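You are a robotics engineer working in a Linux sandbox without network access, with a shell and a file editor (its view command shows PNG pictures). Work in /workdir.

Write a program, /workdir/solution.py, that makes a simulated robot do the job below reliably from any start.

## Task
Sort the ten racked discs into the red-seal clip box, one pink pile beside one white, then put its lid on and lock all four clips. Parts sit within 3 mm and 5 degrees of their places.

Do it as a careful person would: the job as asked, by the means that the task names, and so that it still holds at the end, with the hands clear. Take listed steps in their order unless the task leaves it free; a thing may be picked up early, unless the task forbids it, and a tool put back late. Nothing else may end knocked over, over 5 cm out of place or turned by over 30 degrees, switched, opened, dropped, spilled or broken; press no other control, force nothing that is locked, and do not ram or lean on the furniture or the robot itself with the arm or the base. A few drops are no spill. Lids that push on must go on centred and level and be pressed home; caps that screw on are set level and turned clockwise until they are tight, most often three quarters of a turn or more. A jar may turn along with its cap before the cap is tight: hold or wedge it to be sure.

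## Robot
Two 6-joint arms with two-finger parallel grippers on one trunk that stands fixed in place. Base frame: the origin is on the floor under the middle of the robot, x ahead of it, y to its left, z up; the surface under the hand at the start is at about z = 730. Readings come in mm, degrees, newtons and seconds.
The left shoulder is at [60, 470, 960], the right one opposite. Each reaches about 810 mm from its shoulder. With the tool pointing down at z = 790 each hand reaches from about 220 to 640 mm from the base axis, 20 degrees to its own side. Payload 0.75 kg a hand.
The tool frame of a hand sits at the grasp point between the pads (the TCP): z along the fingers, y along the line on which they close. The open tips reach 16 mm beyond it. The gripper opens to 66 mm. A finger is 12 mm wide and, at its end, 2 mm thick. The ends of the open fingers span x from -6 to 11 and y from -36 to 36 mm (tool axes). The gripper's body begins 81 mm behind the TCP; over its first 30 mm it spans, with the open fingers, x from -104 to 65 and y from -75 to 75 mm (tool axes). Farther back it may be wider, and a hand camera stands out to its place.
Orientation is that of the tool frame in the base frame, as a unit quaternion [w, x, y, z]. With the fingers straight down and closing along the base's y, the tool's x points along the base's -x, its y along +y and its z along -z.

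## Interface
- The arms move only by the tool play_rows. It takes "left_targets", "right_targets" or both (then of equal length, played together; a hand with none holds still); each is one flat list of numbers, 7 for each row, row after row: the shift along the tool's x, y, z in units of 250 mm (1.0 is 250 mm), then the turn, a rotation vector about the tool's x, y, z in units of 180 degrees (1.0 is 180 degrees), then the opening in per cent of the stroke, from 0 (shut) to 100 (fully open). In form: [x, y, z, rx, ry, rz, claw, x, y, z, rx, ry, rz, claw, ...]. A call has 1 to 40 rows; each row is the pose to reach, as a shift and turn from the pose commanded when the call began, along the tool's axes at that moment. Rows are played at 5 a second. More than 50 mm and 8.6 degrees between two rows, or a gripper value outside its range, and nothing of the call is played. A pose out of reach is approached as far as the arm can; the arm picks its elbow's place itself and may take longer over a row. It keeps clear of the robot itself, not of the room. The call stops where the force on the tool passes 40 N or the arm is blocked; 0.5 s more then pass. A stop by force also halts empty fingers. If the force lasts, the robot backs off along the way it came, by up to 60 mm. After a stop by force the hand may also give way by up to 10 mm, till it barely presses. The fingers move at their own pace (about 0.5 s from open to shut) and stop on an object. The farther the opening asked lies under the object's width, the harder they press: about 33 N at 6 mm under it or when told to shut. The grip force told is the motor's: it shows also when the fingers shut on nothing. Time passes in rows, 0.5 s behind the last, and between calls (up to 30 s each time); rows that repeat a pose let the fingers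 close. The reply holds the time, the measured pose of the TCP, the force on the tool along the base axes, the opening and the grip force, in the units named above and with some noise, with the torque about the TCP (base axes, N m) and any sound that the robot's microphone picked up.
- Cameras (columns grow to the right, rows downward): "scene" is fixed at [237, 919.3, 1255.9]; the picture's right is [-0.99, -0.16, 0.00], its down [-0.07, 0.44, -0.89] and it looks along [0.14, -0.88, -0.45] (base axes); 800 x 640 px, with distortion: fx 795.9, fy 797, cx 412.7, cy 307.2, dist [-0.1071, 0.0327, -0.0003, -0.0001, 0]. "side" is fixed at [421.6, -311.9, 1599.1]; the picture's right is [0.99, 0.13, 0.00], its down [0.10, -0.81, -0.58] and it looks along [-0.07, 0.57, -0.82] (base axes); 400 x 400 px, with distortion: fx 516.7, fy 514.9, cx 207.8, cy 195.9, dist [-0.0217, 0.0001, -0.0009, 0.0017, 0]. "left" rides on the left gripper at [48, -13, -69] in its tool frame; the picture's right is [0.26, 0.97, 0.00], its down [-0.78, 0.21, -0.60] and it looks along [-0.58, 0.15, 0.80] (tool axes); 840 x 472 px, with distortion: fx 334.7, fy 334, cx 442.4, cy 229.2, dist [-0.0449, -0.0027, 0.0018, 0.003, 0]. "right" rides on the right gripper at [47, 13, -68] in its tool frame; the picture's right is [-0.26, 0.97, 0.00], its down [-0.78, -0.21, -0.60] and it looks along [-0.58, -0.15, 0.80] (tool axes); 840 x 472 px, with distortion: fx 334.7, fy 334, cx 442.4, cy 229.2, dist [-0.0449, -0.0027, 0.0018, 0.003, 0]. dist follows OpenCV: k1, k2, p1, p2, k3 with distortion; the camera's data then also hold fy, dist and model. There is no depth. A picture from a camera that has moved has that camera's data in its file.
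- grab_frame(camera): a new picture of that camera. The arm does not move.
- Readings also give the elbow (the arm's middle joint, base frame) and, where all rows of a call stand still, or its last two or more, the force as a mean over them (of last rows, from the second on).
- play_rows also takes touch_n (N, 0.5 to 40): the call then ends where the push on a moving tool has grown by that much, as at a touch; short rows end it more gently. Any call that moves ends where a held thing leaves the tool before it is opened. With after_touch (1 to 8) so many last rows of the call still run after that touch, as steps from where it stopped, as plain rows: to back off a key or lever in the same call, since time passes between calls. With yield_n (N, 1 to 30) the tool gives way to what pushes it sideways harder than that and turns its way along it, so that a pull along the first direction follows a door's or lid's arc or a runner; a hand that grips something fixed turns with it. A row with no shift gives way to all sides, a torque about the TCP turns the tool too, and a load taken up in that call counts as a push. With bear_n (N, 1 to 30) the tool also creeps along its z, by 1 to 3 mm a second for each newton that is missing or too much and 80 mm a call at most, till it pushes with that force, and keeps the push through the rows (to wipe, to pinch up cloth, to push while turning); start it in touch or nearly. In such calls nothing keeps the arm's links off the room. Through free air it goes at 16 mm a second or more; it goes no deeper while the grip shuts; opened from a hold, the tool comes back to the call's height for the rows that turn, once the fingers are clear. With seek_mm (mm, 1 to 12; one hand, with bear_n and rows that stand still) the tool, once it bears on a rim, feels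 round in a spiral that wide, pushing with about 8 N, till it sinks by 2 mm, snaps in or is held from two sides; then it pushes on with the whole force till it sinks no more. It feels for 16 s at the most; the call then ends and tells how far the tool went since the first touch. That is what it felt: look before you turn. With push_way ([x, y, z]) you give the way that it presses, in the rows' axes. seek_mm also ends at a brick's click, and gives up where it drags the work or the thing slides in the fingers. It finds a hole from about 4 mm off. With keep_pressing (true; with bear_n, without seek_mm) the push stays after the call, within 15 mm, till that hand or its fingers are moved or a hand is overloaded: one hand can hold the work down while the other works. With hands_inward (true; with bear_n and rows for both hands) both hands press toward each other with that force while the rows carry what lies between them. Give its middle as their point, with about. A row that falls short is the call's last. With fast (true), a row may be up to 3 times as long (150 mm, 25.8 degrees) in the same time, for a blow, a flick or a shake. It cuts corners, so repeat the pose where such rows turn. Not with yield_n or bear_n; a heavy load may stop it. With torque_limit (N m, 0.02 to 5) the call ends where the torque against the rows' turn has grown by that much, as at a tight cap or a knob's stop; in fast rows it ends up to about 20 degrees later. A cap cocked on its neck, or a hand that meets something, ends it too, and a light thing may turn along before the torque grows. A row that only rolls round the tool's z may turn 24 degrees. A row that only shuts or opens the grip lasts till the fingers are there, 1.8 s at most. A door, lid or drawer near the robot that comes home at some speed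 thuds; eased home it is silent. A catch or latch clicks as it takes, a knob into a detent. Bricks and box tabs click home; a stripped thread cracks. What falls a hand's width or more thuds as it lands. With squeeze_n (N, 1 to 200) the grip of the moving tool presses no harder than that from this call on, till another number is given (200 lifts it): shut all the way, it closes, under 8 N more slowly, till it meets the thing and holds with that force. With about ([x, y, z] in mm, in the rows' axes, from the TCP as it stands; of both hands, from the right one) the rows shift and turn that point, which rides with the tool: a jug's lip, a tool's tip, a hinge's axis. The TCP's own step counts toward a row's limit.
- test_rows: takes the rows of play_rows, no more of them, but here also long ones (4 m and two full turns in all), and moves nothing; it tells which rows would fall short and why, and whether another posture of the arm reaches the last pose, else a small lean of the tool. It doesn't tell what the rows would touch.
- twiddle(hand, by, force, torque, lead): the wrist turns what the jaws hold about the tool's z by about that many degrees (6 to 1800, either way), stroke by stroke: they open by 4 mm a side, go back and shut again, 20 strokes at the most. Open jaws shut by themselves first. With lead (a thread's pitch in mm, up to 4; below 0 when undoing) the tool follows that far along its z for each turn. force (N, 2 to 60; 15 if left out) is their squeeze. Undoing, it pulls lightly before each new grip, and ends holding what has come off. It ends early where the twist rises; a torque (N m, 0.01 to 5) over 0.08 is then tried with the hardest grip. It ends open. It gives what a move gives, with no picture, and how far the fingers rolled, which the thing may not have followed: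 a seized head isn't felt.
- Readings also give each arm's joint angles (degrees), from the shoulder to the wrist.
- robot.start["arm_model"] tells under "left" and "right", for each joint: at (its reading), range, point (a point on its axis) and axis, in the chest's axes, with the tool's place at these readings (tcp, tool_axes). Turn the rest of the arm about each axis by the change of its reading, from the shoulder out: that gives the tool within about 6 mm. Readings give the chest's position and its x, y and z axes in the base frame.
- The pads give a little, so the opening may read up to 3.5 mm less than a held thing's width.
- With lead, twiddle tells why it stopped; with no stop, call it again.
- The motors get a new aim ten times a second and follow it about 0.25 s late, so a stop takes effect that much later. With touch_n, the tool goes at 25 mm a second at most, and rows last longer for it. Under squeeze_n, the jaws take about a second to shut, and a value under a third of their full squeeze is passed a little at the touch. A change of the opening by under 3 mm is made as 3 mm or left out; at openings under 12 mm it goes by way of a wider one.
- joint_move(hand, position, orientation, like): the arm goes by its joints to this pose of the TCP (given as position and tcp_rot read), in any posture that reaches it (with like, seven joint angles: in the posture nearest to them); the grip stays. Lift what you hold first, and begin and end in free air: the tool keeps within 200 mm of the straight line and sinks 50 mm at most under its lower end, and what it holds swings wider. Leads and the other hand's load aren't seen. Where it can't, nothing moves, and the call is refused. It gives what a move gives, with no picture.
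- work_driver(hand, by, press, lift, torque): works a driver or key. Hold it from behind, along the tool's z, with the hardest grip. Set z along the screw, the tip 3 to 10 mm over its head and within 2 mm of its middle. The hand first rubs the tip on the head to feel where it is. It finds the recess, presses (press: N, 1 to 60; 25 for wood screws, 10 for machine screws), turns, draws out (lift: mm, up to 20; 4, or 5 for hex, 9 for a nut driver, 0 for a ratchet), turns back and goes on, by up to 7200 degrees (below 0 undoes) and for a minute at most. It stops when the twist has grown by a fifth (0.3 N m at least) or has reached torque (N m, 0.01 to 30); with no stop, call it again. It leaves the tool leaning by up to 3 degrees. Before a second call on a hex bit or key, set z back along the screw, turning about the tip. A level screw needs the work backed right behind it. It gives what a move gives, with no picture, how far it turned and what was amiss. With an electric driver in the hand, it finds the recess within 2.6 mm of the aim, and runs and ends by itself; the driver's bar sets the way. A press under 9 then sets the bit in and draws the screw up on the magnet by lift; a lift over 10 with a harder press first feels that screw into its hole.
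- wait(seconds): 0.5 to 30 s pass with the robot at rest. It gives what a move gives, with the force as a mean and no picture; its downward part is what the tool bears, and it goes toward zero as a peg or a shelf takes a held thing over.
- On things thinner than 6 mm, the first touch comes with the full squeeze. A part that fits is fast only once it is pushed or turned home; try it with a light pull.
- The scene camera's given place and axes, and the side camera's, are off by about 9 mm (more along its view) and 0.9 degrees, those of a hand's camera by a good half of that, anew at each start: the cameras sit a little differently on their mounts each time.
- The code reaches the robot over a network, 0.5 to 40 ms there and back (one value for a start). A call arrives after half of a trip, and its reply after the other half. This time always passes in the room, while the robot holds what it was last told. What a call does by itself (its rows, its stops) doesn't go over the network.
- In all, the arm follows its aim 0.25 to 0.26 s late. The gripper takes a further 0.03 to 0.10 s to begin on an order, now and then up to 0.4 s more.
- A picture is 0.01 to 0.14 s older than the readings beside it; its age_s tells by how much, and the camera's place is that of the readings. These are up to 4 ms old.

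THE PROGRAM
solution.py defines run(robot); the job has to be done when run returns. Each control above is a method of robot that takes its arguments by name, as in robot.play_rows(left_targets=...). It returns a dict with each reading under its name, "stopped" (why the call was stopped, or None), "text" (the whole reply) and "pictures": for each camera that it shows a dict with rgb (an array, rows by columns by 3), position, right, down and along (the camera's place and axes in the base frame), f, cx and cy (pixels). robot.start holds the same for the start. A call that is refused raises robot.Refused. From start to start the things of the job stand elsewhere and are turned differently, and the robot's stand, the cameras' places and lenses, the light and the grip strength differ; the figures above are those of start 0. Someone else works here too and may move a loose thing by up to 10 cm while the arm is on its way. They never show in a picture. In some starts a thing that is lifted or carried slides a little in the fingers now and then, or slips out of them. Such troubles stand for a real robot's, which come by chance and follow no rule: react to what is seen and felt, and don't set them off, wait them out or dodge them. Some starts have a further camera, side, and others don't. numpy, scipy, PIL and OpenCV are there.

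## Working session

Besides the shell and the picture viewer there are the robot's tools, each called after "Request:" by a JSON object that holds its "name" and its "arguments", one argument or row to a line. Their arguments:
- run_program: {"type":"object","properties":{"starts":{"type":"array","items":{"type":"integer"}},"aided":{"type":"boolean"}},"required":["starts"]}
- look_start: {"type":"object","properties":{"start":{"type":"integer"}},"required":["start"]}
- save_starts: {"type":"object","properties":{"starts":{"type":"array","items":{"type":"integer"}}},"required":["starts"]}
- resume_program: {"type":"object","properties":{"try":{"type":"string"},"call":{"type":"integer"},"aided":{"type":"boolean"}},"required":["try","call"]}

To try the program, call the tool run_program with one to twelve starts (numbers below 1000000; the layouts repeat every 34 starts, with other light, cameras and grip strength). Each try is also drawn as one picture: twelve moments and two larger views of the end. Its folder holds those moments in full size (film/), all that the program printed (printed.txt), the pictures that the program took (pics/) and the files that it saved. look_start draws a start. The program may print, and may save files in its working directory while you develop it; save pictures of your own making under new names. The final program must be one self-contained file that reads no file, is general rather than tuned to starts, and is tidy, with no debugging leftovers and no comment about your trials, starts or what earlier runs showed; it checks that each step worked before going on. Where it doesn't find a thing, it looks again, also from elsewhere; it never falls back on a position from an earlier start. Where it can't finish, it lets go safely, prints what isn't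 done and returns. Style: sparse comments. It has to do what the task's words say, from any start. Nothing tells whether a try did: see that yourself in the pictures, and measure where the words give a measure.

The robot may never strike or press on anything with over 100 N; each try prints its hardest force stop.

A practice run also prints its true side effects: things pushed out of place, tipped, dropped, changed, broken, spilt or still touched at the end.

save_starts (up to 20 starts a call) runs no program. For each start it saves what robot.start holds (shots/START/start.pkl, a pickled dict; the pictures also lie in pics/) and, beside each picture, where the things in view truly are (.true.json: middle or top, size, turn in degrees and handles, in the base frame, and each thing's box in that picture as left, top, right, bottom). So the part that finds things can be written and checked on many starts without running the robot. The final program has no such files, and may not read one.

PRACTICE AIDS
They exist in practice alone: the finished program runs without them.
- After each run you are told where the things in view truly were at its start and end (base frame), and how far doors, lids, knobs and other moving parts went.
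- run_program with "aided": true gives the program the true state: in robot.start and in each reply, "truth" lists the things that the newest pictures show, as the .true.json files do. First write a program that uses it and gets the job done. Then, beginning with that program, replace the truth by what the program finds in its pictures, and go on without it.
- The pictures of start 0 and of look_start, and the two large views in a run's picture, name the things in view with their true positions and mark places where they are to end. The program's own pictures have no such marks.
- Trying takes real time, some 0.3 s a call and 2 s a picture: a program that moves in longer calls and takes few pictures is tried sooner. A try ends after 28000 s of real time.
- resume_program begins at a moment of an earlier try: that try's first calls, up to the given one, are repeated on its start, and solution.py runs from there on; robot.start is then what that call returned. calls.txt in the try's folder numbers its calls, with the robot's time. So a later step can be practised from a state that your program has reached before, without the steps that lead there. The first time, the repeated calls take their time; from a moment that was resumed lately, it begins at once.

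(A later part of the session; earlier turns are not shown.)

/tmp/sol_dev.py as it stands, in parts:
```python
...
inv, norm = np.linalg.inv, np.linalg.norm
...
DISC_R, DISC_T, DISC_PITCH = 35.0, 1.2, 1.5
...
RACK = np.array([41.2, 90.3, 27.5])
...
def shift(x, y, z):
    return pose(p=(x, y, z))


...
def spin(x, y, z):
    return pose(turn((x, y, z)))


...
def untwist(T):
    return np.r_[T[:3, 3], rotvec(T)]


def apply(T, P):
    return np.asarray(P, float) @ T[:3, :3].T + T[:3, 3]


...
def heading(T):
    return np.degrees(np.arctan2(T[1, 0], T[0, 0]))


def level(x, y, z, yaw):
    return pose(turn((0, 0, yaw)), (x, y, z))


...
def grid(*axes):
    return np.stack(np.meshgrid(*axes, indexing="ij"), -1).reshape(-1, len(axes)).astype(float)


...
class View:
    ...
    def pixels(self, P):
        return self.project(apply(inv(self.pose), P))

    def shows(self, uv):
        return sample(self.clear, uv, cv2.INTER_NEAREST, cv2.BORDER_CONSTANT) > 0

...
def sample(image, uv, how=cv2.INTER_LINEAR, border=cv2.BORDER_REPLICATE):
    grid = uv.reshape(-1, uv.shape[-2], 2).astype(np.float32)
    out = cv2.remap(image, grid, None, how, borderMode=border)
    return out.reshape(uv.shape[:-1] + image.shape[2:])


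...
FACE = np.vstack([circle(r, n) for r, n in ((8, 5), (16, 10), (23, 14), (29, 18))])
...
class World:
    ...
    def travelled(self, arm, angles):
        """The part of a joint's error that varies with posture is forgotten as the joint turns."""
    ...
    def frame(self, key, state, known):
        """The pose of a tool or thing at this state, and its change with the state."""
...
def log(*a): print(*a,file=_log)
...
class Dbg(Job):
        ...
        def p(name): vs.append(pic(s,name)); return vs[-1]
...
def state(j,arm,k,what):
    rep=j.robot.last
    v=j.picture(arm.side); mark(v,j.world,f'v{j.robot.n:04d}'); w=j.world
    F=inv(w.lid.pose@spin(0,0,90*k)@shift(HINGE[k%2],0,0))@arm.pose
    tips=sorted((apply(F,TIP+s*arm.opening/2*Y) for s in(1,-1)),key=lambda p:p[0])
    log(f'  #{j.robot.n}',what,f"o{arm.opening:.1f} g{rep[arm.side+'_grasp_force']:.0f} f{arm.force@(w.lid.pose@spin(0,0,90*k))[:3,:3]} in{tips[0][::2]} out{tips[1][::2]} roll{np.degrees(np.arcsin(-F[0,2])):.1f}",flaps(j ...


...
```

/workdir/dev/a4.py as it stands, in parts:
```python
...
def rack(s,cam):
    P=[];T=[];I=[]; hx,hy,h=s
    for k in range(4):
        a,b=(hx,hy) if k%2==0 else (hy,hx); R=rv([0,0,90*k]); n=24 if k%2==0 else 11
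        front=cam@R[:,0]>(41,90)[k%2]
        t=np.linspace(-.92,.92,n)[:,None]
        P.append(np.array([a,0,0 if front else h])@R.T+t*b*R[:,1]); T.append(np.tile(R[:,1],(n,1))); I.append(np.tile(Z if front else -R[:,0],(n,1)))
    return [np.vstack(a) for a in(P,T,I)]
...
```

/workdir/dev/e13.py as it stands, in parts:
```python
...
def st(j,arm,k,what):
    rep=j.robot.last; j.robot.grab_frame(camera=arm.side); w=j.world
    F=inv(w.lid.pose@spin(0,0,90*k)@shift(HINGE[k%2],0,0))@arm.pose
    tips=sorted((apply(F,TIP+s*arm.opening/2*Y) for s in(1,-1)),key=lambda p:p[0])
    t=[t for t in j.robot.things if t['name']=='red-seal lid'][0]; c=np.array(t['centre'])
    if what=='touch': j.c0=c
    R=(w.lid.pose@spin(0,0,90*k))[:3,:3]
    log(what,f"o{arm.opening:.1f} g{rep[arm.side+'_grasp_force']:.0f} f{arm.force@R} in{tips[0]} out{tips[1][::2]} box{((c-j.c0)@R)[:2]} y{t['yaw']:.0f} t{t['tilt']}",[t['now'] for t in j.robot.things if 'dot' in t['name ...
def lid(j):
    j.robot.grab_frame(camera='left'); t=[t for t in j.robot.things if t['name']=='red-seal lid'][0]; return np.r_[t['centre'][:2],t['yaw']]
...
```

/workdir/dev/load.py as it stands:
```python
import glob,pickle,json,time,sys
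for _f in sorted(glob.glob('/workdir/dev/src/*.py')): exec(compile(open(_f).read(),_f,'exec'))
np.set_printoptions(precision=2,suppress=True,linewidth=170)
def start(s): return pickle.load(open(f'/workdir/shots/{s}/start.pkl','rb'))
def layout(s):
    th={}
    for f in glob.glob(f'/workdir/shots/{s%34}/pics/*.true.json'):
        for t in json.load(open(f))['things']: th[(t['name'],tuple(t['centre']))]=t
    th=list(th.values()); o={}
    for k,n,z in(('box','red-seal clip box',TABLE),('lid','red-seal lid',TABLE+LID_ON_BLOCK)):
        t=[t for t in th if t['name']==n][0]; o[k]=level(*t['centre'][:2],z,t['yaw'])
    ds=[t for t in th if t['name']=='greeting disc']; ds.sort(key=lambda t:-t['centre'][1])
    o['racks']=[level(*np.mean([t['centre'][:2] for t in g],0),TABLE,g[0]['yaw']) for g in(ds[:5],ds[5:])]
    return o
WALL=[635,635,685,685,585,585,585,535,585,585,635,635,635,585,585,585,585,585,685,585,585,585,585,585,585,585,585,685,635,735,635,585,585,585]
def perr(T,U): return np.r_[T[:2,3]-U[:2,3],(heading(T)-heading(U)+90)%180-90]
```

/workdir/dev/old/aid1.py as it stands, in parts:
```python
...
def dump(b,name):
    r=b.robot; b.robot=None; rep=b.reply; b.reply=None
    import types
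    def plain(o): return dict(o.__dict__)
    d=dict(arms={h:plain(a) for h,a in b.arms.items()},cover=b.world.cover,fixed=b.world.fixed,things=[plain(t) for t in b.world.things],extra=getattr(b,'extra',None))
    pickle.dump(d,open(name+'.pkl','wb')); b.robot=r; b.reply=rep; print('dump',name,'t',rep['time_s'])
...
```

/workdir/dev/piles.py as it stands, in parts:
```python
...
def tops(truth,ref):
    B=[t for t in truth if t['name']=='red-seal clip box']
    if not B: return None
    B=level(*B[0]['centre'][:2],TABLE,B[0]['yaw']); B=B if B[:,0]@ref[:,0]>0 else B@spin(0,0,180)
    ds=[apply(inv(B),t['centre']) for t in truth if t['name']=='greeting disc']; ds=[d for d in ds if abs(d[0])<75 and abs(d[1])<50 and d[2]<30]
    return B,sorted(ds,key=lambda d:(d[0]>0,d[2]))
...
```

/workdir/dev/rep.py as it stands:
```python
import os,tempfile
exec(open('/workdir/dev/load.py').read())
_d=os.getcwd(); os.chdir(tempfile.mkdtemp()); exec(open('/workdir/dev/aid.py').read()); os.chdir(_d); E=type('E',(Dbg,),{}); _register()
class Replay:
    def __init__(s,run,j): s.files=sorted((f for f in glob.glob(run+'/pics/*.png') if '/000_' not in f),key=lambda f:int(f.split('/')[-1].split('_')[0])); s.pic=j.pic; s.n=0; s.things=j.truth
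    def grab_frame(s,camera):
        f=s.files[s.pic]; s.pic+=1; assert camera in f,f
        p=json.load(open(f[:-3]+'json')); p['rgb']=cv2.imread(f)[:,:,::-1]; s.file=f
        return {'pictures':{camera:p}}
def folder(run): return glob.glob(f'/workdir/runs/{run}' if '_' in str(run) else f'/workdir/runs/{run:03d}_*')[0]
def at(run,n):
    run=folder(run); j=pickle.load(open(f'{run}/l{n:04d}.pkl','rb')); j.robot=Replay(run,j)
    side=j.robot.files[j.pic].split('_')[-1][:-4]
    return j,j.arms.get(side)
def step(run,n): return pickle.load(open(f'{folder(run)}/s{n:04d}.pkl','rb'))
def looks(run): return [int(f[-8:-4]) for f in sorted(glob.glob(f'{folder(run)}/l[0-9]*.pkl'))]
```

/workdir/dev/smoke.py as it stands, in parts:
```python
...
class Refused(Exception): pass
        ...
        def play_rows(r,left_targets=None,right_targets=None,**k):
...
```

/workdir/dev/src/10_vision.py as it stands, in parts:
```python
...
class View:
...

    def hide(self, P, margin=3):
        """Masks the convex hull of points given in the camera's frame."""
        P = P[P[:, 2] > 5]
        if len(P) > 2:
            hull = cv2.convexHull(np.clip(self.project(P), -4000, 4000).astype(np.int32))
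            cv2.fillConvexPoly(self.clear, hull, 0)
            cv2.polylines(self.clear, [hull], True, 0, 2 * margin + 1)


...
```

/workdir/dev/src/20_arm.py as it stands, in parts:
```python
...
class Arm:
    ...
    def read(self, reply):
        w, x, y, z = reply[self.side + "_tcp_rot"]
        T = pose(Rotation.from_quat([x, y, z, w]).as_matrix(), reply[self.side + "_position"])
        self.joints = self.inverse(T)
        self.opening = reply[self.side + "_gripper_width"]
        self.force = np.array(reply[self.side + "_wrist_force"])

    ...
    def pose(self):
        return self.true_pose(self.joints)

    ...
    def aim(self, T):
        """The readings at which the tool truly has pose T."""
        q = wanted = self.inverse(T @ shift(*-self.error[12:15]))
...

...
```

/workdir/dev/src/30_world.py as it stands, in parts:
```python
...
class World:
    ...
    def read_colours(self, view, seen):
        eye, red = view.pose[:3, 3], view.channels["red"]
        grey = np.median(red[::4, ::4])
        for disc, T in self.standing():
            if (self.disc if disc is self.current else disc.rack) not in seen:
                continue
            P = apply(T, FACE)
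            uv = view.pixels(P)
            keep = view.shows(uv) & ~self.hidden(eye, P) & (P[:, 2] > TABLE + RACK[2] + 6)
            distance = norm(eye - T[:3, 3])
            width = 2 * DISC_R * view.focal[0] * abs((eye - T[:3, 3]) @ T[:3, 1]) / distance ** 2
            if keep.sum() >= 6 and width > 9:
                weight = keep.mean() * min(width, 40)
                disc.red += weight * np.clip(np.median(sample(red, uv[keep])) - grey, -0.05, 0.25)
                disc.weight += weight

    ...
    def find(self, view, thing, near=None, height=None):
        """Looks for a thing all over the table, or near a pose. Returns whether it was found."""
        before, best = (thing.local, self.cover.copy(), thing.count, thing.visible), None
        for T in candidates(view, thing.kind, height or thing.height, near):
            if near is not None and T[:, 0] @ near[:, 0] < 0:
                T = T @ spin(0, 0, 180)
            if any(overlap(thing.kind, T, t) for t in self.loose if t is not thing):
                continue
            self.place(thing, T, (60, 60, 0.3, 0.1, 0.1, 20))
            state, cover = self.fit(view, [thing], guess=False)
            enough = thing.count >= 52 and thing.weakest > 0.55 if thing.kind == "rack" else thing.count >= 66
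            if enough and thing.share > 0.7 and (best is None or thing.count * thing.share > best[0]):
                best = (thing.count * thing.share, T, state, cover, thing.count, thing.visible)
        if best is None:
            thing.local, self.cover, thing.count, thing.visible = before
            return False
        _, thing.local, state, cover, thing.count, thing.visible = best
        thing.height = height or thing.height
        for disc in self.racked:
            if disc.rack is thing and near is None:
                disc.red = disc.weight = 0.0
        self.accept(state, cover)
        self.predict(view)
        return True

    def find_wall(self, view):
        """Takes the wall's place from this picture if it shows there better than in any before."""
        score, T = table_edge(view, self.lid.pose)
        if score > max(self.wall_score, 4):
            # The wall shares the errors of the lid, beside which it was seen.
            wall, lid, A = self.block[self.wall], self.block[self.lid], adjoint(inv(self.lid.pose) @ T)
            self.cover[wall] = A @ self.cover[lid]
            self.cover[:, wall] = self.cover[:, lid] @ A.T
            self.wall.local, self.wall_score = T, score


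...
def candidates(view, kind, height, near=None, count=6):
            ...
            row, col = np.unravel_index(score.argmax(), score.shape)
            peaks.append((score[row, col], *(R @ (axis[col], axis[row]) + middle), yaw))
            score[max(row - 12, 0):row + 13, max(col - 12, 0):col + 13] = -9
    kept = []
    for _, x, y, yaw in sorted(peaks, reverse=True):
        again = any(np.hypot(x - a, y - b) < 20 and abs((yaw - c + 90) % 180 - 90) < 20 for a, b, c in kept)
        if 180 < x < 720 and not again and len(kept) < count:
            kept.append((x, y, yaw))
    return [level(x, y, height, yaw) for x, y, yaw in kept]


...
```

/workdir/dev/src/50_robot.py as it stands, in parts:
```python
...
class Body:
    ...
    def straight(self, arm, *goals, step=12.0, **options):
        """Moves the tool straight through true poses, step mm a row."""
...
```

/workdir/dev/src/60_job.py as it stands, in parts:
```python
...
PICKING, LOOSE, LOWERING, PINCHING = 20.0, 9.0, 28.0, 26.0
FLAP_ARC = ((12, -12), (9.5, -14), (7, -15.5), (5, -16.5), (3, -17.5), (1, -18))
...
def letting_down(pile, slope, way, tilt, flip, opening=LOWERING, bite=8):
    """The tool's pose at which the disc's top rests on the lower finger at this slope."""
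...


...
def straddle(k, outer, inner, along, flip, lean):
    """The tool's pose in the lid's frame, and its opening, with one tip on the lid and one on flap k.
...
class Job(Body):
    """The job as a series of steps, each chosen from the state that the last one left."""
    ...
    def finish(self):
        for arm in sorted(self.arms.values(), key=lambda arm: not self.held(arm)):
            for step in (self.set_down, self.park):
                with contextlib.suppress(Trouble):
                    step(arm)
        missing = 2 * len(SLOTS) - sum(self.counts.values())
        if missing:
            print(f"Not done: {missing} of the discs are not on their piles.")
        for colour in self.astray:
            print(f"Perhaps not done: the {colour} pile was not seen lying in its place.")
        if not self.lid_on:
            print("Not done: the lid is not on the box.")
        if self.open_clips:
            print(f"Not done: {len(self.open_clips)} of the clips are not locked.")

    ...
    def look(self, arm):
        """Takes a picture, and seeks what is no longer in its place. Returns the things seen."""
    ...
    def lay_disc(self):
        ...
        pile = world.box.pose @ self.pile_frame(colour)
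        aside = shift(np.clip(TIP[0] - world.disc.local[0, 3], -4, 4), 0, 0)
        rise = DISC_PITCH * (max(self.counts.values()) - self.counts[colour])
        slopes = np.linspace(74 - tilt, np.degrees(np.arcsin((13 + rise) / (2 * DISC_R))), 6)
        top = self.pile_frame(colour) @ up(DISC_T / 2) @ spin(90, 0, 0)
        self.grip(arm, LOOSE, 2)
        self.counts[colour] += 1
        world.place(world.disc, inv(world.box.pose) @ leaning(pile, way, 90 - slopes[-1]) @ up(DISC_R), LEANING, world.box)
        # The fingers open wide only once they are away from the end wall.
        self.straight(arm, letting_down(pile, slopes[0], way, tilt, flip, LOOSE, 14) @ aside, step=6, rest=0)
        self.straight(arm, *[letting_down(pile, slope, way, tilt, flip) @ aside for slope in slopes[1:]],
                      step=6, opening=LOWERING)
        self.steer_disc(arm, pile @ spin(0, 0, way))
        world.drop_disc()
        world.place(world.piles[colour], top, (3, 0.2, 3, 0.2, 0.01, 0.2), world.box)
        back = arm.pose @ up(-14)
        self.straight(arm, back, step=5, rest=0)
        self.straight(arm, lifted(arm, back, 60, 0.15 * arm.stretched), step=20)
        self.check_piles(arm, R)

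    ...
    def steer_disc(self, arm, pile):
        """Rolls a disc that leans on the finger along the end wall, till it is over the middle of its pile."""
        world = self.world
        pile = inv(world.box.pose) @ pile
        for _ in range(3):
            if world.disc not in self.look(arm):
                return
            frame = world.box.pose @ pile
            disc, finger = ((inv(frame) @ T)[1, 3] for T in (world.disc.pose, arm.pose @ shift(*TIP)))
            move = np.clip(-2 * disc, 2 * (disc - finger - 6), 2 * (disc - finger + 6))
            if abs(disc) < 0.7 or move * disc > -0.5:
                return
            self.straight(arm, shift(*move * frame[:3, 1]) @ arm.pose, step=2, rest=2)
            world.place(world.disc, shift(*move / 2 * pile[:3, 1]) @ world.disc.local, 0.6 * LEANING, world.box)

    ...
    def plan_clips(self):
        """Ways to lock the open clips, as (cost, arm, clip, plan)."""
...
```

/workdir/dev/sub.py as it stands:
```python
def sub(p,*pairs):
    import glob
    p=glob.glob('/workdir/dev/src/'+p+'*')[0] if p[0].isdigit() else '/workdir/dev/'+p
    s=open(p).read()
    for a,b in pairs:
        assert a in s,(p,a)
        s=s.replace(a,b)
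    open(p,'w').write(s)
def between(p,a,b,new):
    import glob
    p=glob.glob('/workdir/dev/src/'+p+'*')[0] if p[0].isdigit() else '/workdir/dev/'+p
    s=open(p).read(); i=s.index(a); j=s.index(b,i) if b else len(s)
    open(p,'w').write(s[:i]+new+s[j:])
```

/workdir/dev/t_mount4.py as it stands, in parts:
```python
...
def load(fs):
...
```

```bash
cd /workdir; cat > dev/t_rackfp2.py <<'E'
import pickle,numpy as np,collections
np.set_printoptions(precision=2,suppress=True,linewidth=200)
D=sum((pickle.load(open(f'/tmp/rackfp{p}.pkl','rb')) for p in(0,1)),[])
for W,K,N,C in((5,-9,0,52),(5,.25,2,52),(4,.25,2,52),(5,.25,3,52),(5,.33,2,52),(5,.25,2,46),(5,.25,3,44)):
    views=collections.defaultdict(list)
    for d in D:
        f=d['faces']; k=~np.isnan(f[:,0])&(f[:,1]>W); c=d['top']-f[k,0]
        if d['count']>=C and d['weakest']>.55 and d['share']>.7 and k.sum()>=N and (c>K*d['top']).all():
            side=(d['xy'][1]-d['err'][1])>120
            views[d['run'],d['n'],side].append(d)
    good=collections.Counter(); bad=[]
    for (run,n,side),ds in views.items():
        d=max(ds,key=lambda d:d['count']*d['share'])
        if np.hypot(*d['err'][:2])<24: good[run,side]+=1
        else: bad.append((run[4:],n,d['err'].round().tolist()))
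    runs={d['run'] for d in D}
    print((W,K,N,C),'views per rack',sorted(collections.Counter(good[r,s] for r in runs for s in(False,True)).items()),'bad',len(bad),bad[:8] if K>0 else '')
    if K>0: print('   none:',[(r,s) for r in runs for s in(False,True) if not good[r,s]])
E
python3 dev/t_rackfp2.py
```

```text
(5, -9, 0, 52) views per rack [(0, 1), (1, 14), (2, 16), (3, 23), (4, 17), (5, 2), (6, 3)] bad 15 
(5, 0.25, 2, 52) views per rack [(0, 3), (1, 17), (2, 16), (3, 24), (4, 14), (5, 1), (6, 1)] bad 3 [('start110', 28, [36.0, -10.0, -0.0]), ('start122', 28, [71.0, -3.0, -0.0]), ('start127', 23, [31.0, -6.0, -0.0])]
   none: [('058_start72', False), ('062_start111', False), ('060_start111', False)]
(4, 0.25, 2, 52) views per rack [(0, 3), (1, 17), (2, 15), (3, 24), (4, 14), (5, 1), (6, 2)] bad 3 [('start110', 28, [36.0, -10.0, -0.0]), ('start122', 28, [71.0, -3.0, -0.0]), ('start127', 23, [31.0, -6.0, -0.0])]
   none: [('058_start72', False), ('062_start111', False), ('060_start111', False)]
(5, 0.25, 3, 52) views per rack [(0, 4), (1, 17), (2, 26), (3, 17), (4, 12)] bad 3 [('start110', 28, [36.0, -10.0, -0.0]), ('start122', 28, [71.0, -3.0, -0.0]), ('start127', 23, [31.0, -6.0, -0.0])]
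   none: [('058_start72', False), ('062_start111', False), ('062_start126', False), ('060_start111', False)]
(5, 0.33, 2, 52) views per rack [(0, 3), (1, 17), (2, 16), (3, 24), (4, 14), (5, 1), (6, 1)] bad 3 [('start110', 28, [36.0, -10.0, -0.0]), ('start122', 28, [71.0, -3.0, -0.0]), ('start127', 23, [31.0, -6.0, -0.0])]
   none: [('058_start72', False), ('062_start111', False), ('060_start111', False)]
(5, 0.25, 2, 46) views per rack [(0, 3), (1, 11), (2, 15), (3, 28), (4, 16), (5, 1), (6, 2)] bad 4 [('start102', 28, [73.0, -1.0, -0.0]), ('start110', 28, [36.0, -10.0, -0.0]), ('start122', 28, [71.0, -3.0, -0.0]), ('start127', 23, [31.0, -6.0, -0.0])]
   none: [('058_start72', False), ('062_start111', False), ('060_start111', False)]
(5, 0.25, 3, 44) views per rack [(0, 4), (1, 12), (2, 26), (3, 19), (4, 15)] bad 4 [('start102', 28, [73.0, -1.0, -0.0]), ('start110', 28, [36.0, -10.0, -0.0]), ('start122', 28, [71.0, -3.0, -0.0]), ('start127', 23, [31.0, -6.0, -0.0])]
   none: [('058_start72', False), ('062_start111', False), ('062_start126', False), ('060_start111', False)]
```

```bash
cd /workdir; cat > /tmp/ed.py <<'E'
exec(open('/workdir/dev/sub.py').read())
sub('10',('''    def hide(self, P, margin=3):''','''    def median(self, channel, P):
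        """A channel's value over those of the points that are in view; None if these are too few."""
        uv = self.pixels(P)
        shown = self.shows(uv) if len(P) else []
        return np.median(sample(self.channels[channel], uv[shown])) if sum(shown) >= 6 else None

    def breadth(self, disc):
        """How many pixels wide the face of a disc at this pose appears."""
        eye = self.pose[:3, 3] - disc[:3, 3]
        return 2 * DISC_R * self.focal[0] * abs(eye @ disc[:3, 1]) / (eye @ eye)

    def hide(self, P, margin=3):'''))
sub('30',('''            distance = norm(eye - T[:3, 3])
            width = 2 * DISC_R * view.focal[0] * abs((eye - T[:3, 3]) @ T[:3, 1]) / distance ** 2
            if keep.sum() >= 6 and width > 9:
                weight = keep.mean() * min(width, 40)
                disc.red += weight * np.clip(np.median(sample(red, uv[keep])) - grey, -0.05, 0.25)
''','''            if keep.sum() >= 6 and view.breadth(T) > 9:
                weight = keep.mean() * min(view.breadth(T), 40)
                disc.red += weight * np.clip(view.median("red", P[keep]) - grey, -0.05, 0.25)
'''),
('''        eye, red = view.pose[:3, 3], view.channels["red"]
        grey = np.median(red[::4, ::4])
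''','''        eye, grey = view.pose[:3, 3], np.median(view.channels["red"][::4, ::4])
'''),
('''            uv = view.pixels(P)
            keep = view.shows(uv) & ~self.hidden''','''            keep = view.shows(view.pixels(P)) & ~self.hidden'''),
('''            if near is not None and T[:, 0] @ near[:, 0] < 0:''','''            if before[0] is not None and T[:, 0] @ before[0][:, 0] < 0:'''),
('''            enough = thing.count >= 52 and thing.weakest > 0.55 if thing.kind == "rack" else thing.count >= 66
''','''            enough = thing.count >= 66
            if thing.kind == "rack":
                enough = thing.count >= 52 and thing.weakest > 0.55 and self.shows_discs(view, thing, state, near is None)
'''),
('''    def find_wall(self, view):''','''    def shows_discs(self, view, rack, state, needed):
        """Whether the rack's discs stand out from its wood at this state. A wooden floor has none."""
        camera, T = (self.frame(key, state, {})[0] for key in (self.cameras[view.name], rack))
        T = view.pose @ inv(camera) @ T
        discs = [T @ disc.seat for disc in self.racked if disc.rack is rack]
        top = view.median("wood", apply(T, grid((-36, 36), range(-85, 86, 10), (RACK[2],))))
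        faces = [view.median("wood", apply(D, FACE[FACE[:, 2] > -5])) for D in discs if view.breadth(D) > 5]
        faces = [face for face in faces if face is not None]
        return top is not None and len(faces) >= needed * min(2, len(discs)) and all(face < 0.75 * top for face in faces)

    def find_wall(self, view):'''))
sub('10',('''        shown = self.shows(uv) if len(P) else []
        return np.median(sample(self.channels[channel], uv[shown])) if sum(shown) >= 6 else None
''','''        uv = uv[self.shows(uv)]
        return np.median(sample(self.channels[channel], uv)) if len(uv) >= 6 else None
'''))
sub('60',('''        # The fingers open wide only once they are away from the end wall.
        self.straight(arm, letting_down(pile, slopes[0], way, tilt, flip, LOOSE, 14) @ aside, step=6, rest=0)
        self.straight(arm, *[letting_down(pile, slope, way, tilt, flip) @ aside for slope in slopes[1:]],
                      step=6, opening=LOWERING)
        self.steer_disc(arm, pile @ spin(0, 0, way))
''','''        with contextlib.suppress(Trouble):
            # The fingers open wide only once they are away from the end wall.
            self.straight(arm, letting_down(pile, slopes[0], way, tilt, flip, LOOSE, 14) @ aside, step=6, rest=0)
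            self.straight(arm, *[letting_down(pile, slope, way, tilt, flip) @ aside for slope in slopes[1:]],
                          step=6, opening=LOWERING)
            self.steer_disc(arm, pile @ spin(0, 0, way))
'''),
('''            if world.disc not in self.look(arm):
                return
            frame''','''            if arm.stretched or world.disc not in self.look(arm):
                return
            frame'''))
E
python3 /tmp/ed.py; cat > dev/t_survey.py <<'E'
# replays the first survey of logged runs through the current finder
exec(open('/workdir/dev/rep.py').read())
import glob,re
runs=sorted(glob.glob('/workdir/runs/06[023]_start*')+glob.glob('/workdir/runs/058_start*'))
for run in runs[int(sys.argv[1])::2]:
    s=int(run.split('start')[1]); name=run.split('/')[-1]; lay=layout(s)
    first=[int(m) for m in re.findall(r'== #(\d+) (?:pick|next)_disc',open(run+'/log.txt').read())]
    if not first: continue
    J=None
    for n in [n for n in looks(name) if n<=first[0]]:
        j,arm=at(name,n)
        if J is None: J=j
        else:
            for side,a in J.arms.items():
                b=a.joints; a.joints=j.arms[side].joints; a.opening=j.arms[side].opening; J.world.travelled(a,a.joints-b)
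            J.robot=j.robot
        Job.look(J,J.arms[arm.side])
    w=J.world; out=[]
    for r in w.racks:
        out.append('none' if r.local is None else min((perr(r.pose,U)-np.r_[perr(w.lid.pose,lay['lid'])[:2],0] for U in lay['racks']),key=lambda e:norm(e[:2])).round().astype(int).tolist()+[r.misses])
    print(name[4:],*out,end=' | ',flush=True)
E
(timeout 570 python3 dev/t_survey.py 0 > /tmp/a.txt 2>&1 &); timeout 570 python3 dev/t_survey.py 1; sleep 12; cat /tmp/a.txt
```

```text
Traceback (most recent call last):
  File "/workdir/dev/t_survey.py", line 17, in <module>
    Job.look(J,J.arms[arm.side])
    ~~~~~~~~^^^^^^^^^^^^^^^^^^^^
  File "/workdir/dev/src/60_job.py", line 193, in look
    thing.misses = 0 if thing in seen else thing.misses + (thing.visible >= 40)
                                           ^^^^^^^^^^^^
AttributeError: 'Thing' object has no attribute 'misses'Traceback (most recent call last):
  File "/workdir/dev/t_survey.py", line 17, in <module>
    Job.look(J,J.arms[arm.side])
    ~~~~~~~~^^^^^^^^^^^^^^^^^^^^
  File "/workdir/dev/src/60_job.py", line 193, in look
    thing.misses = 0 if thing in seen else thing.misses + (thing.visible >= 40)
                                           ^^^^^^^^^^^^
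AttributeError: 'Thing' object has no attribute 'misses'
```

```bash
cd /workdir; sed -i "s/        if J is None: J=j/        if J is None:\n            J=j\n            for t in j.world.things: t.__dict__.setdefault('misses',0)/" dev/t_survey.py; (timeout 570 python3 dev/t_survey.py 0 > /tmp/a.txt 2>&1 &); timeout 570 python3 dev/t_survey.py 1; sleep 12; cat /tmp/a.txt
```

```text
start72 [3, 1, -1, 0] none | start83 [1, 1, 0, 0] [1, 1, 0, 0] | start91 [-3, -2, 0, 0] [3, -1, 1, 0] | start103 [1, 1, -1, 0] [-1, 1, -1, 0] | start107 [-2, -2, 1, 0] [2, -1, 0, 0] | start109 [2, 1, -1, 0] [0, 1, 0, 0] | start111 [-5, -1, 1, 0] none | start114 [-3, -3, 1, 0] [4, -3, 1, 0] | start96 [4, 2, -1, 0] [-4, 3, -1, 0] | start111 [-5, -1, 1, 0] none | start116 [6, 3, -2, 0] [-5, 5, -2, 0] | start119 [2, 2, -1, 0] [-2, 2, -1, 0] | start122 [2, 1, 0, 0] [1, 1, -1, 0] | start124 [1, 1, 0, 0] [1, 1, 0, 0] | start127 [1, 2, 0, 0] [1, 2, -1, 0] | start113 [4, 4, -1, 0] [-3, 1, -1, 0] | start129 [1, 1, 0, 0] [0, 0, 0, 0] | start134 [0, -1, 0, 0] [0, 0, 0, 0] | start87 [0, 1, 0, 0] [0, 1, 0, 0] | start70 [0, -1, 0, 0] [2, 0, 1, 0] | start78 [3, 3, -1, 0] [-3, 3, 0, 0] | start87 [1, 1, 0, 0] [-1, 1, 0, 0] | start102 [1, 1, 0, 0] [0, 1, -1, 0] | start105 [0, 0, 0, 0] [0, 0, 0, 0] | start108 [0, 1, 0, 0] [2, 1, 0, 0] | start110 [0, 0, 0, 0] [1, 0, 0, 0] | start113 [4, 4, -1, 0] [-3, 1, 0, 0] | start115 [1, 1, 0, 0] [0, 1, -1, 0] | start108 [0, 1, 0, 0] [2, 1, 0, 0] | start113 [4, 4, -1, 0] [-3, 1, 0, 0] | start118 [1, 1, 0, 0] [1, 1, 0, 0] | start120 [0, 0, 0, 0] [1, 0, 0, 0] | start123 [0, 0, 0, 0] [0, 1, 0, 0] | start126 [-1, -1, 1, 0] [1, -1, 0, 0] | start109 [1, 1, 0, 0] [1, 1, 0, 0] | start128 [1, 0, 0, 0] [1, 1, 0, 0] | start132 [1, 0, 1, 0] [1, 0, 0, 0] | start147 [4, 3, -1, 0] [-3, 1,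 0, 0] | 
```

```bash
cd /workdir; cat > /tmp/ed.py <<'E'
exec(open('/workdir/dev/sub.py').read())
sub('30',('''    return [level(x, y, height, yaw) for x, y, yaw in kept]
''','''    poses = [level(x, y, height, yaw) for x, y, yaw in kept]
    # The edge of a disc can pass for the end of its rack.
    return poses + [T @ shift(0, y, 0) for T in poses[:2] for y in (-18, 18) if kind == "rack"]
'''))
E
python3 /tmp/ed.py; sed -i "s/print(name\[4:\],\*out,end=' | ',flush=True)/print(*([name[4:],*out] if 'none' in out or max(abs(np.array(out)).ravel())>6 else ['ok']),end=' | ',flush=True)/" dev/t_survey.py; (timeout 570 python3 dev/t_survey.py 0 > /tmp/a.txt 2>&1 &); time timeout 570 python3 dev/t_survey.py 1; sleep 12; cat /tmp/a.txt
```

```text
ok | ok | ok | ok | ok | ok | ok | ok | ok | ok | ok | ok | ok | ok | ok | ok | ok | ok | ok | ok | ok | ok | ok | ok | ok | ok | ok | ok | ok | ok | ok | ok | ok | ok | ok | ok | ok | ok | 
real	3m34.919s
user	3m35.917s
sys	0m1.415s
```

```bash
cd /workdir; python3 - <<'E'
import json
d=json.load(open('shots/0/pics/000_scene.true.json'))
print([k for k in d]); 
for k,v in d.items():
    if k!='things': print(k,str(v)[:600])
for t in d['things']:
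    if 'disc' in t['name'] and 'rack' not in t['name']: print(t); break
print([t for t in d['things'] if 'box' in t['name']])
E
cat dev/jolt.py | head -50; cat dev/clipaid.py | cut -c1-250
```

```text
['time_s', 'things']
time_s 0.0
{'name': 'greeting disc', 'centre': [428.0, 398.0, 775.0], 'size': [70.0, 70.0, 1.0], 'yaw': -115.0, 'tilt': 90, 'foot_top_z': [735.0, 814.0], 'box': [269, 491, 324, 565]}
[{'name': 'red-seal clip box', 'centre': [394.0, 158.0, 760.0], 'size': [159.0, 104.0, 60.0], 'yaw': -133.0, 'tilt': 0, 'foot_top_z': [730.0, 790.0], 'box': [310, 341, 470, 461]}]
class E(Dbg):
    def take(s,reply): s.robot.last=reply; super().take(reply)
    def st(j,arm,k,what):
        rep=j.robot.last; j.robot.grab_frame(camera=arm.side); w=j.world; T=j.robot.things
        if what=='touch': j.L0=w.lid.pose@spin(0,0,90*k)
        F=inv(j.L0@shift(HINGE[k%2],0,0))@arm.pose; R=j.L0[:3,:3]
        tips=sorted((apply(F,TIP+s*arm.opening/2*Y) for s in(1,-1)),key=lambda p:p[0])
        b=np.mean([t['centre'] for t in T if t['name'].startswith('red-seal')],0)@R
        ds=np.array(sorted((t['centre'] for t in T if t['name']=='greeting disc'),key=lambda c:c[2]))@R
        if what=='touch': j.b0,j.d0,j.nd=b,ds.mean(0) if len(ds) else 0,len(ds)
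        d=(ds.mean(0)-j.d0-(b-j.b0))[0] if len(ds)==j.nd>0 else np.nan
        fl=[t['now'] for t in T if 'dot' in t['name'] and norm(np.array(t['pivot'])-apply(j.L0,(HINGE[k%2],0,0)))<25]
        log(f"J {what} o{arm.opening:.1f} g{rep[arm.side+'_grasp_force']:.0f} in{tips[0][0]:.1f},{tips[0][2]:.1f} out{tips[1][0]:.1f},{tips[1][2]:.1f} box{(b-j.b0)[0]:.1f} slip{d:.1f} top{(ds[-1]-ds.mean(0))[:2] if len(ds) else 0} f{fl[0] if fl else -1:.0f}",'CLICK'*('click' in rep['text']))
def resumed(robot):
    run,n=min(STATES,key=lambda k:norm(np.r_[robot.start['time_s']-STATES[k]]))
    j=revive(robot,f'/workdir/runs/{run}/s{n:04d}.pkl'); j.__class__=E; j.nt=0; return j
STATES={('042_start7',437):573,('042_start0',355):459,('042_start21',373):489}
def clips(j,n=4):
    def go():
        for _ in range(n):
            if j.open_clips:
                try: j.lock_clip()
                except Trouble as e: log('J TROUBLE',e)
    guarded(go)
def flaps(j): return ' '.join(f"{t['name'][8:11]}{t['now']:.1f}" for t in j.robot.things if 'dot' in t['name'])
def state(j,arm,k,what):
    rep=j.robot.last
    v=j.picture(arm.side); mark(v,j.world,f'v{j.robot.n:04d}'); w=j.world
    F=inv(w.lid.pose@spin(0,0,90*k)@shift(HINGE[k%2],0,0))@arm.pose
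    tips=sorted((apply(F,TIP+s*arm.opening/2*Y) for s in(1,-1)),key=lambda p:p[0])
    log(f'  #{j.robot.n}',what,f"o{arm.opening:.1f} g{rep[arm.side+'_grasp_force']:.0f} f{arm.force@(w.lid.pose@spin(0,0,90*k))[:3,:3]} in{tips[0][::2]} out{tips[1][::2]} roll{np.degrees(np.arcsin(-F[0,2])):.1f}",flaps(j),[(t['centre'],t['tilt']) for
```

View /workdir/start0/pics/000_scene.png

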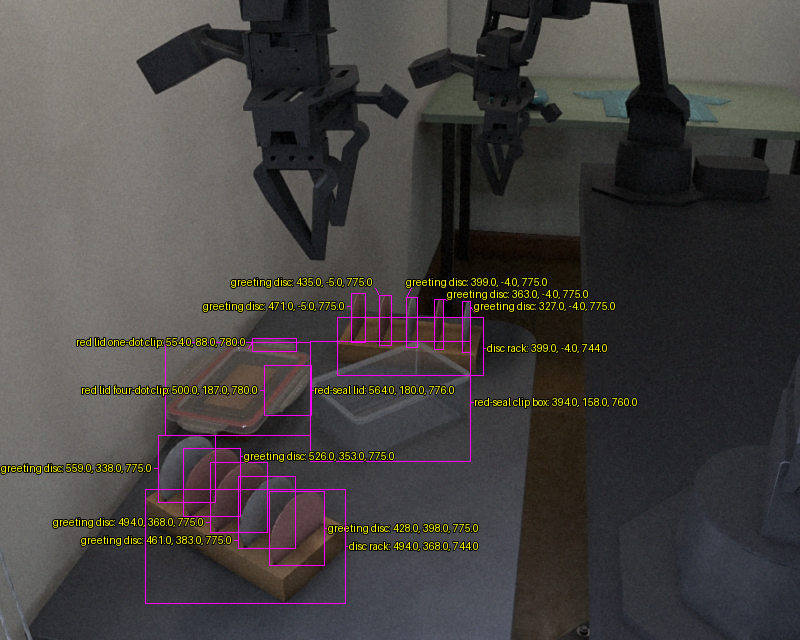

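```bash
cd /workdir; cat dev/sumr.py | cut -c1-300; cat dev/lay.py | cut -c1-300; diff <(sed -n '/def squeeze_flap/,/def inspect/p' dev/src_bak_ctx9/60_job.py) <(sed -n '/def squeeze_flap/,/def inspect/p' dev/src/60_job.py);  diff <(sed -n '/def squeeze_flap/,/def inspect/p' dev/src_bak_ctx8/60_job.py) <(sed -n '/def squeeze_flap/,/def inspect/p' dev/src/60_job.py) | wc -l; ls -d runs/0[45]* | sed 's/runs.//;s/_start.*//' | uniq -c | tr '\n' ' '
```

```text
# sumr.py RUN : one short block per start
exec(open('/workdir/dev/rep.py').read())
exec(open('/workdir/dev/piles.py').read().split('for run in')[0].split('\n',2)[2])
for d in sorted(glob.glob(f'/workdir/runs/{int(sys.argv[1]):03d}_*')):
    if sys.argv[2:] and d.split('start')[-1] not in sys.argv[2:]: continue
    L=open(d+'/log.txt').read().split('\n'); steps=[l for l in L if l.startswith('==')]
    print(d.split('/')[-1],'steps',len(steps),' '.join(steps[-1].split()[1:4]),'misfit',[l.split()[1] for l in L if 'misfit' in l][::1],'heard',re.findall(r"heard: ([a-z, ]+)",' '.join(L)))
    n=''
    for l in L:
        if l.startswith('=='): n=' '.join(l.split()[1:3])
        if 'TROUBLE' in l or 'Error' in l: print('    ',n,l[:110])
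    o=[]; last=None
    for f in sorted(glob.glob(d+'/s0*.pkl')):
        j=pickle.load(open(f,'rb'))
        if j.world.racked or j.world.current or j.world.box.local is None: continue
        r=tops(j.truth,j.world.box.pose)
        if r and len(r[1])>=8:
            dev=[p[:2]-(np.sign(p[0])*PILE_X,0) for p in r[1]]; mv='' if last is None else '(%.0fmm %.0fd)'%gap(last,r[0]); last=r[0]
            o.append(f'{Job.next_step(j).__name__[:6] if Job.next_step(j) else ""}{mv}:{norm(dev,axis=1).max():.1f}')
            if len(o)==1: first=dev
    if o: print('    ',' '.join(o)); [print('      ',' '.join(f'{a:.0f},{b:.0f}' for a,b in x).replace('-0','0')) for x in (first,dev)]
# lay.py RUN... : where each disc came to rest, against where it was let go
exec(open('/workdir/dev/rep.py').read())
exec(open('/workdir/dev/piles.py').read().split('for run in')[0].split('\n',2)[2])
rows=[]
for d in sorted(sum((glob.glob(f'/workdir/runs/{int(a):03d}_*') for a in sys.argv[1:] if a.isdigit()),[])):
    ss=sorted(glob.glob(d+'/s0*.pkl')); ls=looks(d.split('/')[-1]); txt=open(d+'/log.txt').read(); prev={}
    for f,g in zip(ss,ss[1:]):
        j=pickle.load(open(f,'rb'))
        if not isinstance(j.world.disc.parent,Arm): continue
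        k=pickle.load(open(g,'rb')); col=j.world.current.colour
        if k.counts[col]==j.counts[col]: continue
        a,b=int(f[-8:-4]),int(g[-8:-4]); blk=txt.split(f'== #{a} ')[1].split('\n== ')[0]
        plan=eval(re.findall(r'plan \w+ \(.*?, (\(.*?\))\)',blk)[0]); sg=1 if col=='pink' else -1
        num=lambda s:np.array(s.split(),float)
        m=re.findall(r'inbox\[(.*?)\] err\[(.*?)\]',blk); r=tops(k.truth,k.world.box.pose)
        if not m or not r: continue
        est,err=num(m[-1][0]),num(m[-1][1]); own=[p for p in r[1] if p[0]*sg>0]
        if len(own)!=k.counts[col]: continue
        ys=[p[1]*sg for p in own]; moved=max([abs(x-y) for x,y in zip(ys,prev.get(col,[]))],default=0); prev[col]=ys
        arm=j.world.disc.parent; h=j.world.disc.local
        rows.append((d.split('start')[-1],arm.side[0],col[0],len(own),*plan,h[0,3],est[1]*sg,(est-err)[1]*sg,ys[-1],own[-1][0]*sg-PILE_X,moved,heading(k.world.box.pose@spin(0,0,PILE_END[col]))))
pickle.dump(rows,open('/tmp/lay.pkl','wb'))
A=np.array([r[3:] for r in rows],float); rms=lambda v:np.sqrt(np.mean(np.square(v)))
print(len(A),'rms est %.2f true at release %.2f rest %.2f  rest-release %.2f moved>1.5: %d'%(rms(A[:,5]),rms(A[:,6]),rms(A[:,7]),rms(A[:,7]-A[:,6]),(A[:,9]>1.5).sum()))
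for r in rows:
    if abs(r[10])>2.3 or r[12]>1.6: print(*[f'{x:.1f}' if isinstance(x,float) else x for x in r])
for name,c in (('n',0),('way',1),('tilt',2),('flip',3)):
    print(name,' '.join(f'{v:.0f}:n{(A[:,c]==v).sum()} m{np.mean((A[:,7]-A[:,6])[A[:,c]==v]):.1f} r{rms(A[A[:,c]==v,7]):.1f}' for v in np.unique(A[:,c])))
0
      1 040       1 041       6 042       1 043       1 044       1 045       1 046       1 047       1 048       1 049       6 050       1 051       1 052       1 053       1 054       1 055       1 056       1 057       6 058       6 059 
```

```bash
cd /workdir; cat dev/piles.py | head -12 | cut -c1-250; cat > dev/clipstat.py <<'E'
exec(open('/workdir/dev/rep.py').read())
exec(open('/workdir/dev/piles.py').read().split('for run in')[0].split('\n',2)[2])
rows=[]
for d in sorted(sum((glob.glob(f'/workdir/runs/{int(a):03d}_*') for a in sys.argv[2:]),[])):
    txt=open(d+'/log.txt').read(); st=[(int(n),w) for n,w in re.findall(r'== #(\d+) (\w+)',txt)]; calls=[l.split() for l in open(d+'/calls.txt')]
    calls={int(c[0]):c for c in calls if c[0].isdigit()}
    order=0
    for (a,w),(b,_) in zip(st,st[1:]):
        if w!='lock_clip': continue
        try:
            j,k=step(d.split('/')[-1],a),step(d.split('/')[-1],b)
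            if len(k.open_clips)==len(j.open_clips) and k.tries==j.tries: continue
            ch=Job.plan_clips(j); _,arm,c,plan=min(ch,key=lambda c:c[0])
        except Exception as e: print(d,a,repr(e)[:60]); continue
        r0,r1=tops(j.truth,j.world.box.pose),tops(k.truth,k.world.box.pose)
        blk=txt.split(f'== #{a} ')[1].split('\n== ')[0]
        click=[int(x) for x in re.findall(r'#(\d+) play_rows.*click',blk)]
        lk=[int(x) for x in re.findall(r'#(\d+) [lr] t',blk)]
        L0=j.world.lid.pose@spin(0,0,90*c); mv=untwist(inv(L0)@k.world.lid.pose@spin(0,0,90*c))
        slip=np.nan
        if r0 and r1 and len(r0[1])==len(r1[1])>=8:
            sl=lambda r:[np.mean([p[:2] for p in r[1] if p[0]*s>0],0) for s in(1,-1)]
            slip=norm(np.subtract(sl(r0),sl(r1)),axis=1).max()
        q=arm.aim(j.world.lid.pose@straddle(c,FLAP_ARC[-1],*plan)[0])
        rows.append(dict(run=d.split('/')[-1],a=a,order=order,k=c,arm=arm.side[0],plan=plan,mv=mv,slip=slip,rounds=(lk[-1]-lk[-2]) if len(lk)>1 else -1,click=click,q=q,ok=len(k.open_clips)<len(j.open_clips),out=heading(L0),lk=lk)); order+=1
pickle.dump(rows,open(sys.argv[1],'wb')); print(len(rows))
E
(python3 dev/clipstat.py /tmp/cs0.pkl 50 58 59 60 > /tmp/a.txt 2>&1 &) ; python3 dev/clipstat.py /tmp/cs1.pkl 62 63; sleep 25; tail -5 /tmp/a.txt; python3 dev/lay.py 62 63
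```

```text
# piles.py RUN... : true top discs in the box frame, whenever they change
exec(open('/workdir/dev/rep.py').read())
def tops(truth,ref):
    B=[t for t in truth if t['name']=='red-seal clip box']
    if not B: return None
    B=level(*B[0]['centre'][:2],TABLE,B[0]['yaw']); B=B if B[:,0]@ref[:,0]>0 else B@spin(0,0,180)
    ds=[apply(inv(B),t['centre']) for t in truth if t['name']=='greeting disc']; ds=[d for d in ds if abs(d[0])<75 and abs(d[1])<50 and d[2]<30]
    return B,sorted(ds,key=lambda d:(d[0]>0,d[2]))
for run in sys.argv[1:]:
    print(run); last=None
    for f in sorted(glob.glob(folder(run)+'/s0*.pkl')):
        j=pickle.load(open(f,'rb'))
76
/workdir/runs/050_start53 545 AttributeError("'Dbg' object has no attribute 'tries'")
/workdir/runs/050_start53 560 AttributeError("'Dbg' object has no attribute 'tries'")
/workdir/runs/050_start53 576 AttributeError("'Dbg' object has no attribute 'tries'")
/workdir/runs/050_start53 592 AttributeError("'Dbg' object has no attribute 'tries'")
86
193 rms est 0.90 true at release 1.10 rest 1.11  rest-release 1.39 moved>1.5: 2
111 l p 6 0 24 180 3.8 -0.6 -0.8 2.4 0.2 0.7 138.5
111 l w 4 0 16 0 3.0 -0.6 0.4 2.4 0.2 0.7 -41.5
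113 l p 2 0 24 0 2.8 -0.8 -0.2 2.8 1.3 0 24.4
122 l w 3 0 16 180 3.4 0.8 1.6 -0.2 0.2 2.4 -80.7
123 l w 1 0 24 0 2.5 0.5 1.1 2.5 0.8 0 -31.8
109 l w 4 0 24 180 1.8 0.1 2.2 3.4 0.0 0.9 -117.0
113 r p 4 0 24 180 1.2 -0.8 -1.7 2.3 -0.0 0.0 24.2
113 r w 4 0 8 0 0.8 -0.6 0.4 0.1 0.0 2.2 -155.9
128 l w 3 0 8 0 3.6 -0.4 -0.5 2.4 -0.4 0.5 -62.6
128 l p 5 0 24 180 3.5 -0.9 -1.8 2.4 -0.4 0.0 117.5
132 l p 5 0 24 0 2.4 -1.6 -0.4 -4.2 0.7 0.0 102.8
87 r p 3 0 8 0 1.6 -0.1 -0.2 -3.7 0.4 0.0 173.3
n 1:n35 m0.2 r1.0 2:n39 m0.1 r1.0 3:n40 m0.2 r1.2 4:n40 m0.2 r1.2 5:n20 m0.4 r1.4 6:n19 m0.6 r1.1
way -15:n1 m6.0 r1.3 0:n192 m0.2 r1.1
tilt 8:n15 m0.5 r1.5 16:n27 m-0.1 r0.9 24:n147 m0.3 r1.1 32:n3 m0.0 r0.6 40:n1 m-0.4 r0.6
flip 0:n79 m0.2 r1.3 180:n114 m0.3 r1.0
```

```bash
cd /workdir; cat > dev/clipstat2.py <<'E'
import pickle,numpy as np,collections
np.set_printoptions(precision=0,suppress=True,linewidth=200)
R=sum((pickle.load(open(f'/tmp/cs{p}.pkl','rb')) for p in(0,1)),[])
for r in R: r['rot']=abs(r['mv'][5]); r['bad']=r['slip']>2.8 or r['rot']>3.5
print(len(R),sum(r['bad'] for r in R))
for name,f in (('k%2',lambda r:r['k']%2),('order',lambda r:r['order']),('inner',lambda r:r['plan'][0]),('along',lambda r:(r['k']%2,round(abs(r['plan'][1])))),('lean',lambda r:(r['k']%2,abs(r['plan'][3]))),('rounds',lambda r:r['rounds']),('arm',lambda r:r['arm'])):
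    g=collections.defaultdict(list)
    for r in R: g[f(r)].append(r)
    print(name,' | '.join(f"{k}: {sum(r['bad'] for r in v)}/{len(v)} rot{np.median([r['rot'] for r in v]):.1f}" for k,v in sorted(g.items())))
for r in R:
    if r['bad']: print(r['run'],r['a'],'o',r['order'],'k',r['k'],r['arm'],np.round(r['plan']),'mv',r['mv'][[0,1,5]],'slip%.1f'%r['slip'],'rounds',r['rounds'],[c-r['lk'][-2] for c in r['click']],r['q'],'out%.0f'%r['out'])
E
python3 dev/clipstat2.py
```

```text
162 8
k%2 0: 3/80 rot0.2 | 1: 5/82 rot0.3
order 0: 3/40 rot0.2 | 1: 2/40 rot0.2 | 2: 0/40 rot0.2 | 3: 3/40 rot0.2 | 4: 0/1 rot0.6 | 5: 0/1 rot0.7
inner -48: 8/162 rot0.2
along (0, 0): 3/71 rot0.2 | (0, 7): 0/9 rot0.2 | (1, 0): 4/79 rot0.2 | (1, 30): 1/3 rot0.3
lean (0, 0): 2/61 rot0.2 | (0, 10): 0/9 rot0.1 | (0, 20): 1/8 rot0.3 | (0, 30): 0/1 rot0.0 | (0, 40): 0/1 rot0.3 | (1, 0): 5/71 rot0.3 | (1, 10): 0/10 rot0.2 | (1, 20): 0/1 rot0.0
rounds 5: 2/23 rot0.3 | 6: 0/14 rot0.2 | 7: 2/14 rot0.2 | 8: 2/94 rot0.2 | 9: 1/12 rot0.2 | 10: 1/3 rot0.4 | 11: 0/2 rot0.6
arm l: 6/132 rot0.2 | r: 2/30 rot0.2
060_start103 460 o 1 k 1 l [-48   0  90   0] mv [-22.   5.   4.] slip5.0 rounds 5 [2] [-66.  51.  73.  23.  55.   0.] out-168
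060_start114 517 o 0 k 0 l [-48   0  90   0] mv [-2.  5. -5.] slip7.6 rounds 7 [4] [-67.  43.  87.  25.  43.   0.] out-175
062_start111 484 o 1 k 3 l [-48   0 -90   0] mv [-6. -9.  8.] slip7.7 rounds 9 [6] [-43.  44.  85. -19.  52.  18.] out49
062_start111 510 o 3 k 2 l [-48   0 -90 -20] mv [-5. -0.  3.] slip4.1 rounds 7 [4] [-44.  67.  43. -19.  84.  86.] out-32
062_start120 559 o 3 k 3 l [-48   0  90   0] mv [-4.  0.  0.] slip3.4 rounds 5 [2] [-45.  32. 107.  12.  24.  67.] out150
063_start109 506 o 3 k 1 l [-48. -30.  90.   0.] mv [-8. -1.  4.] slip2.3 rounds 8 [5] [-60.  26. 120.  28.  23.  29.] out155
063_start113 505 o 0 k 3 r [-48   0  90   0] mv [-7.  3.  4.] slip7.8 rounds 10 [7] [52. 58. 59. 17. 53. 19.] out-65
063_start147 481 o 0 k 2 r [-48   0 -90   0] mv [-1. -0. -1.] slip3.8 rounds 8 [5] [ 64.  43.  88.  -8.  28. -73.] out-127
```

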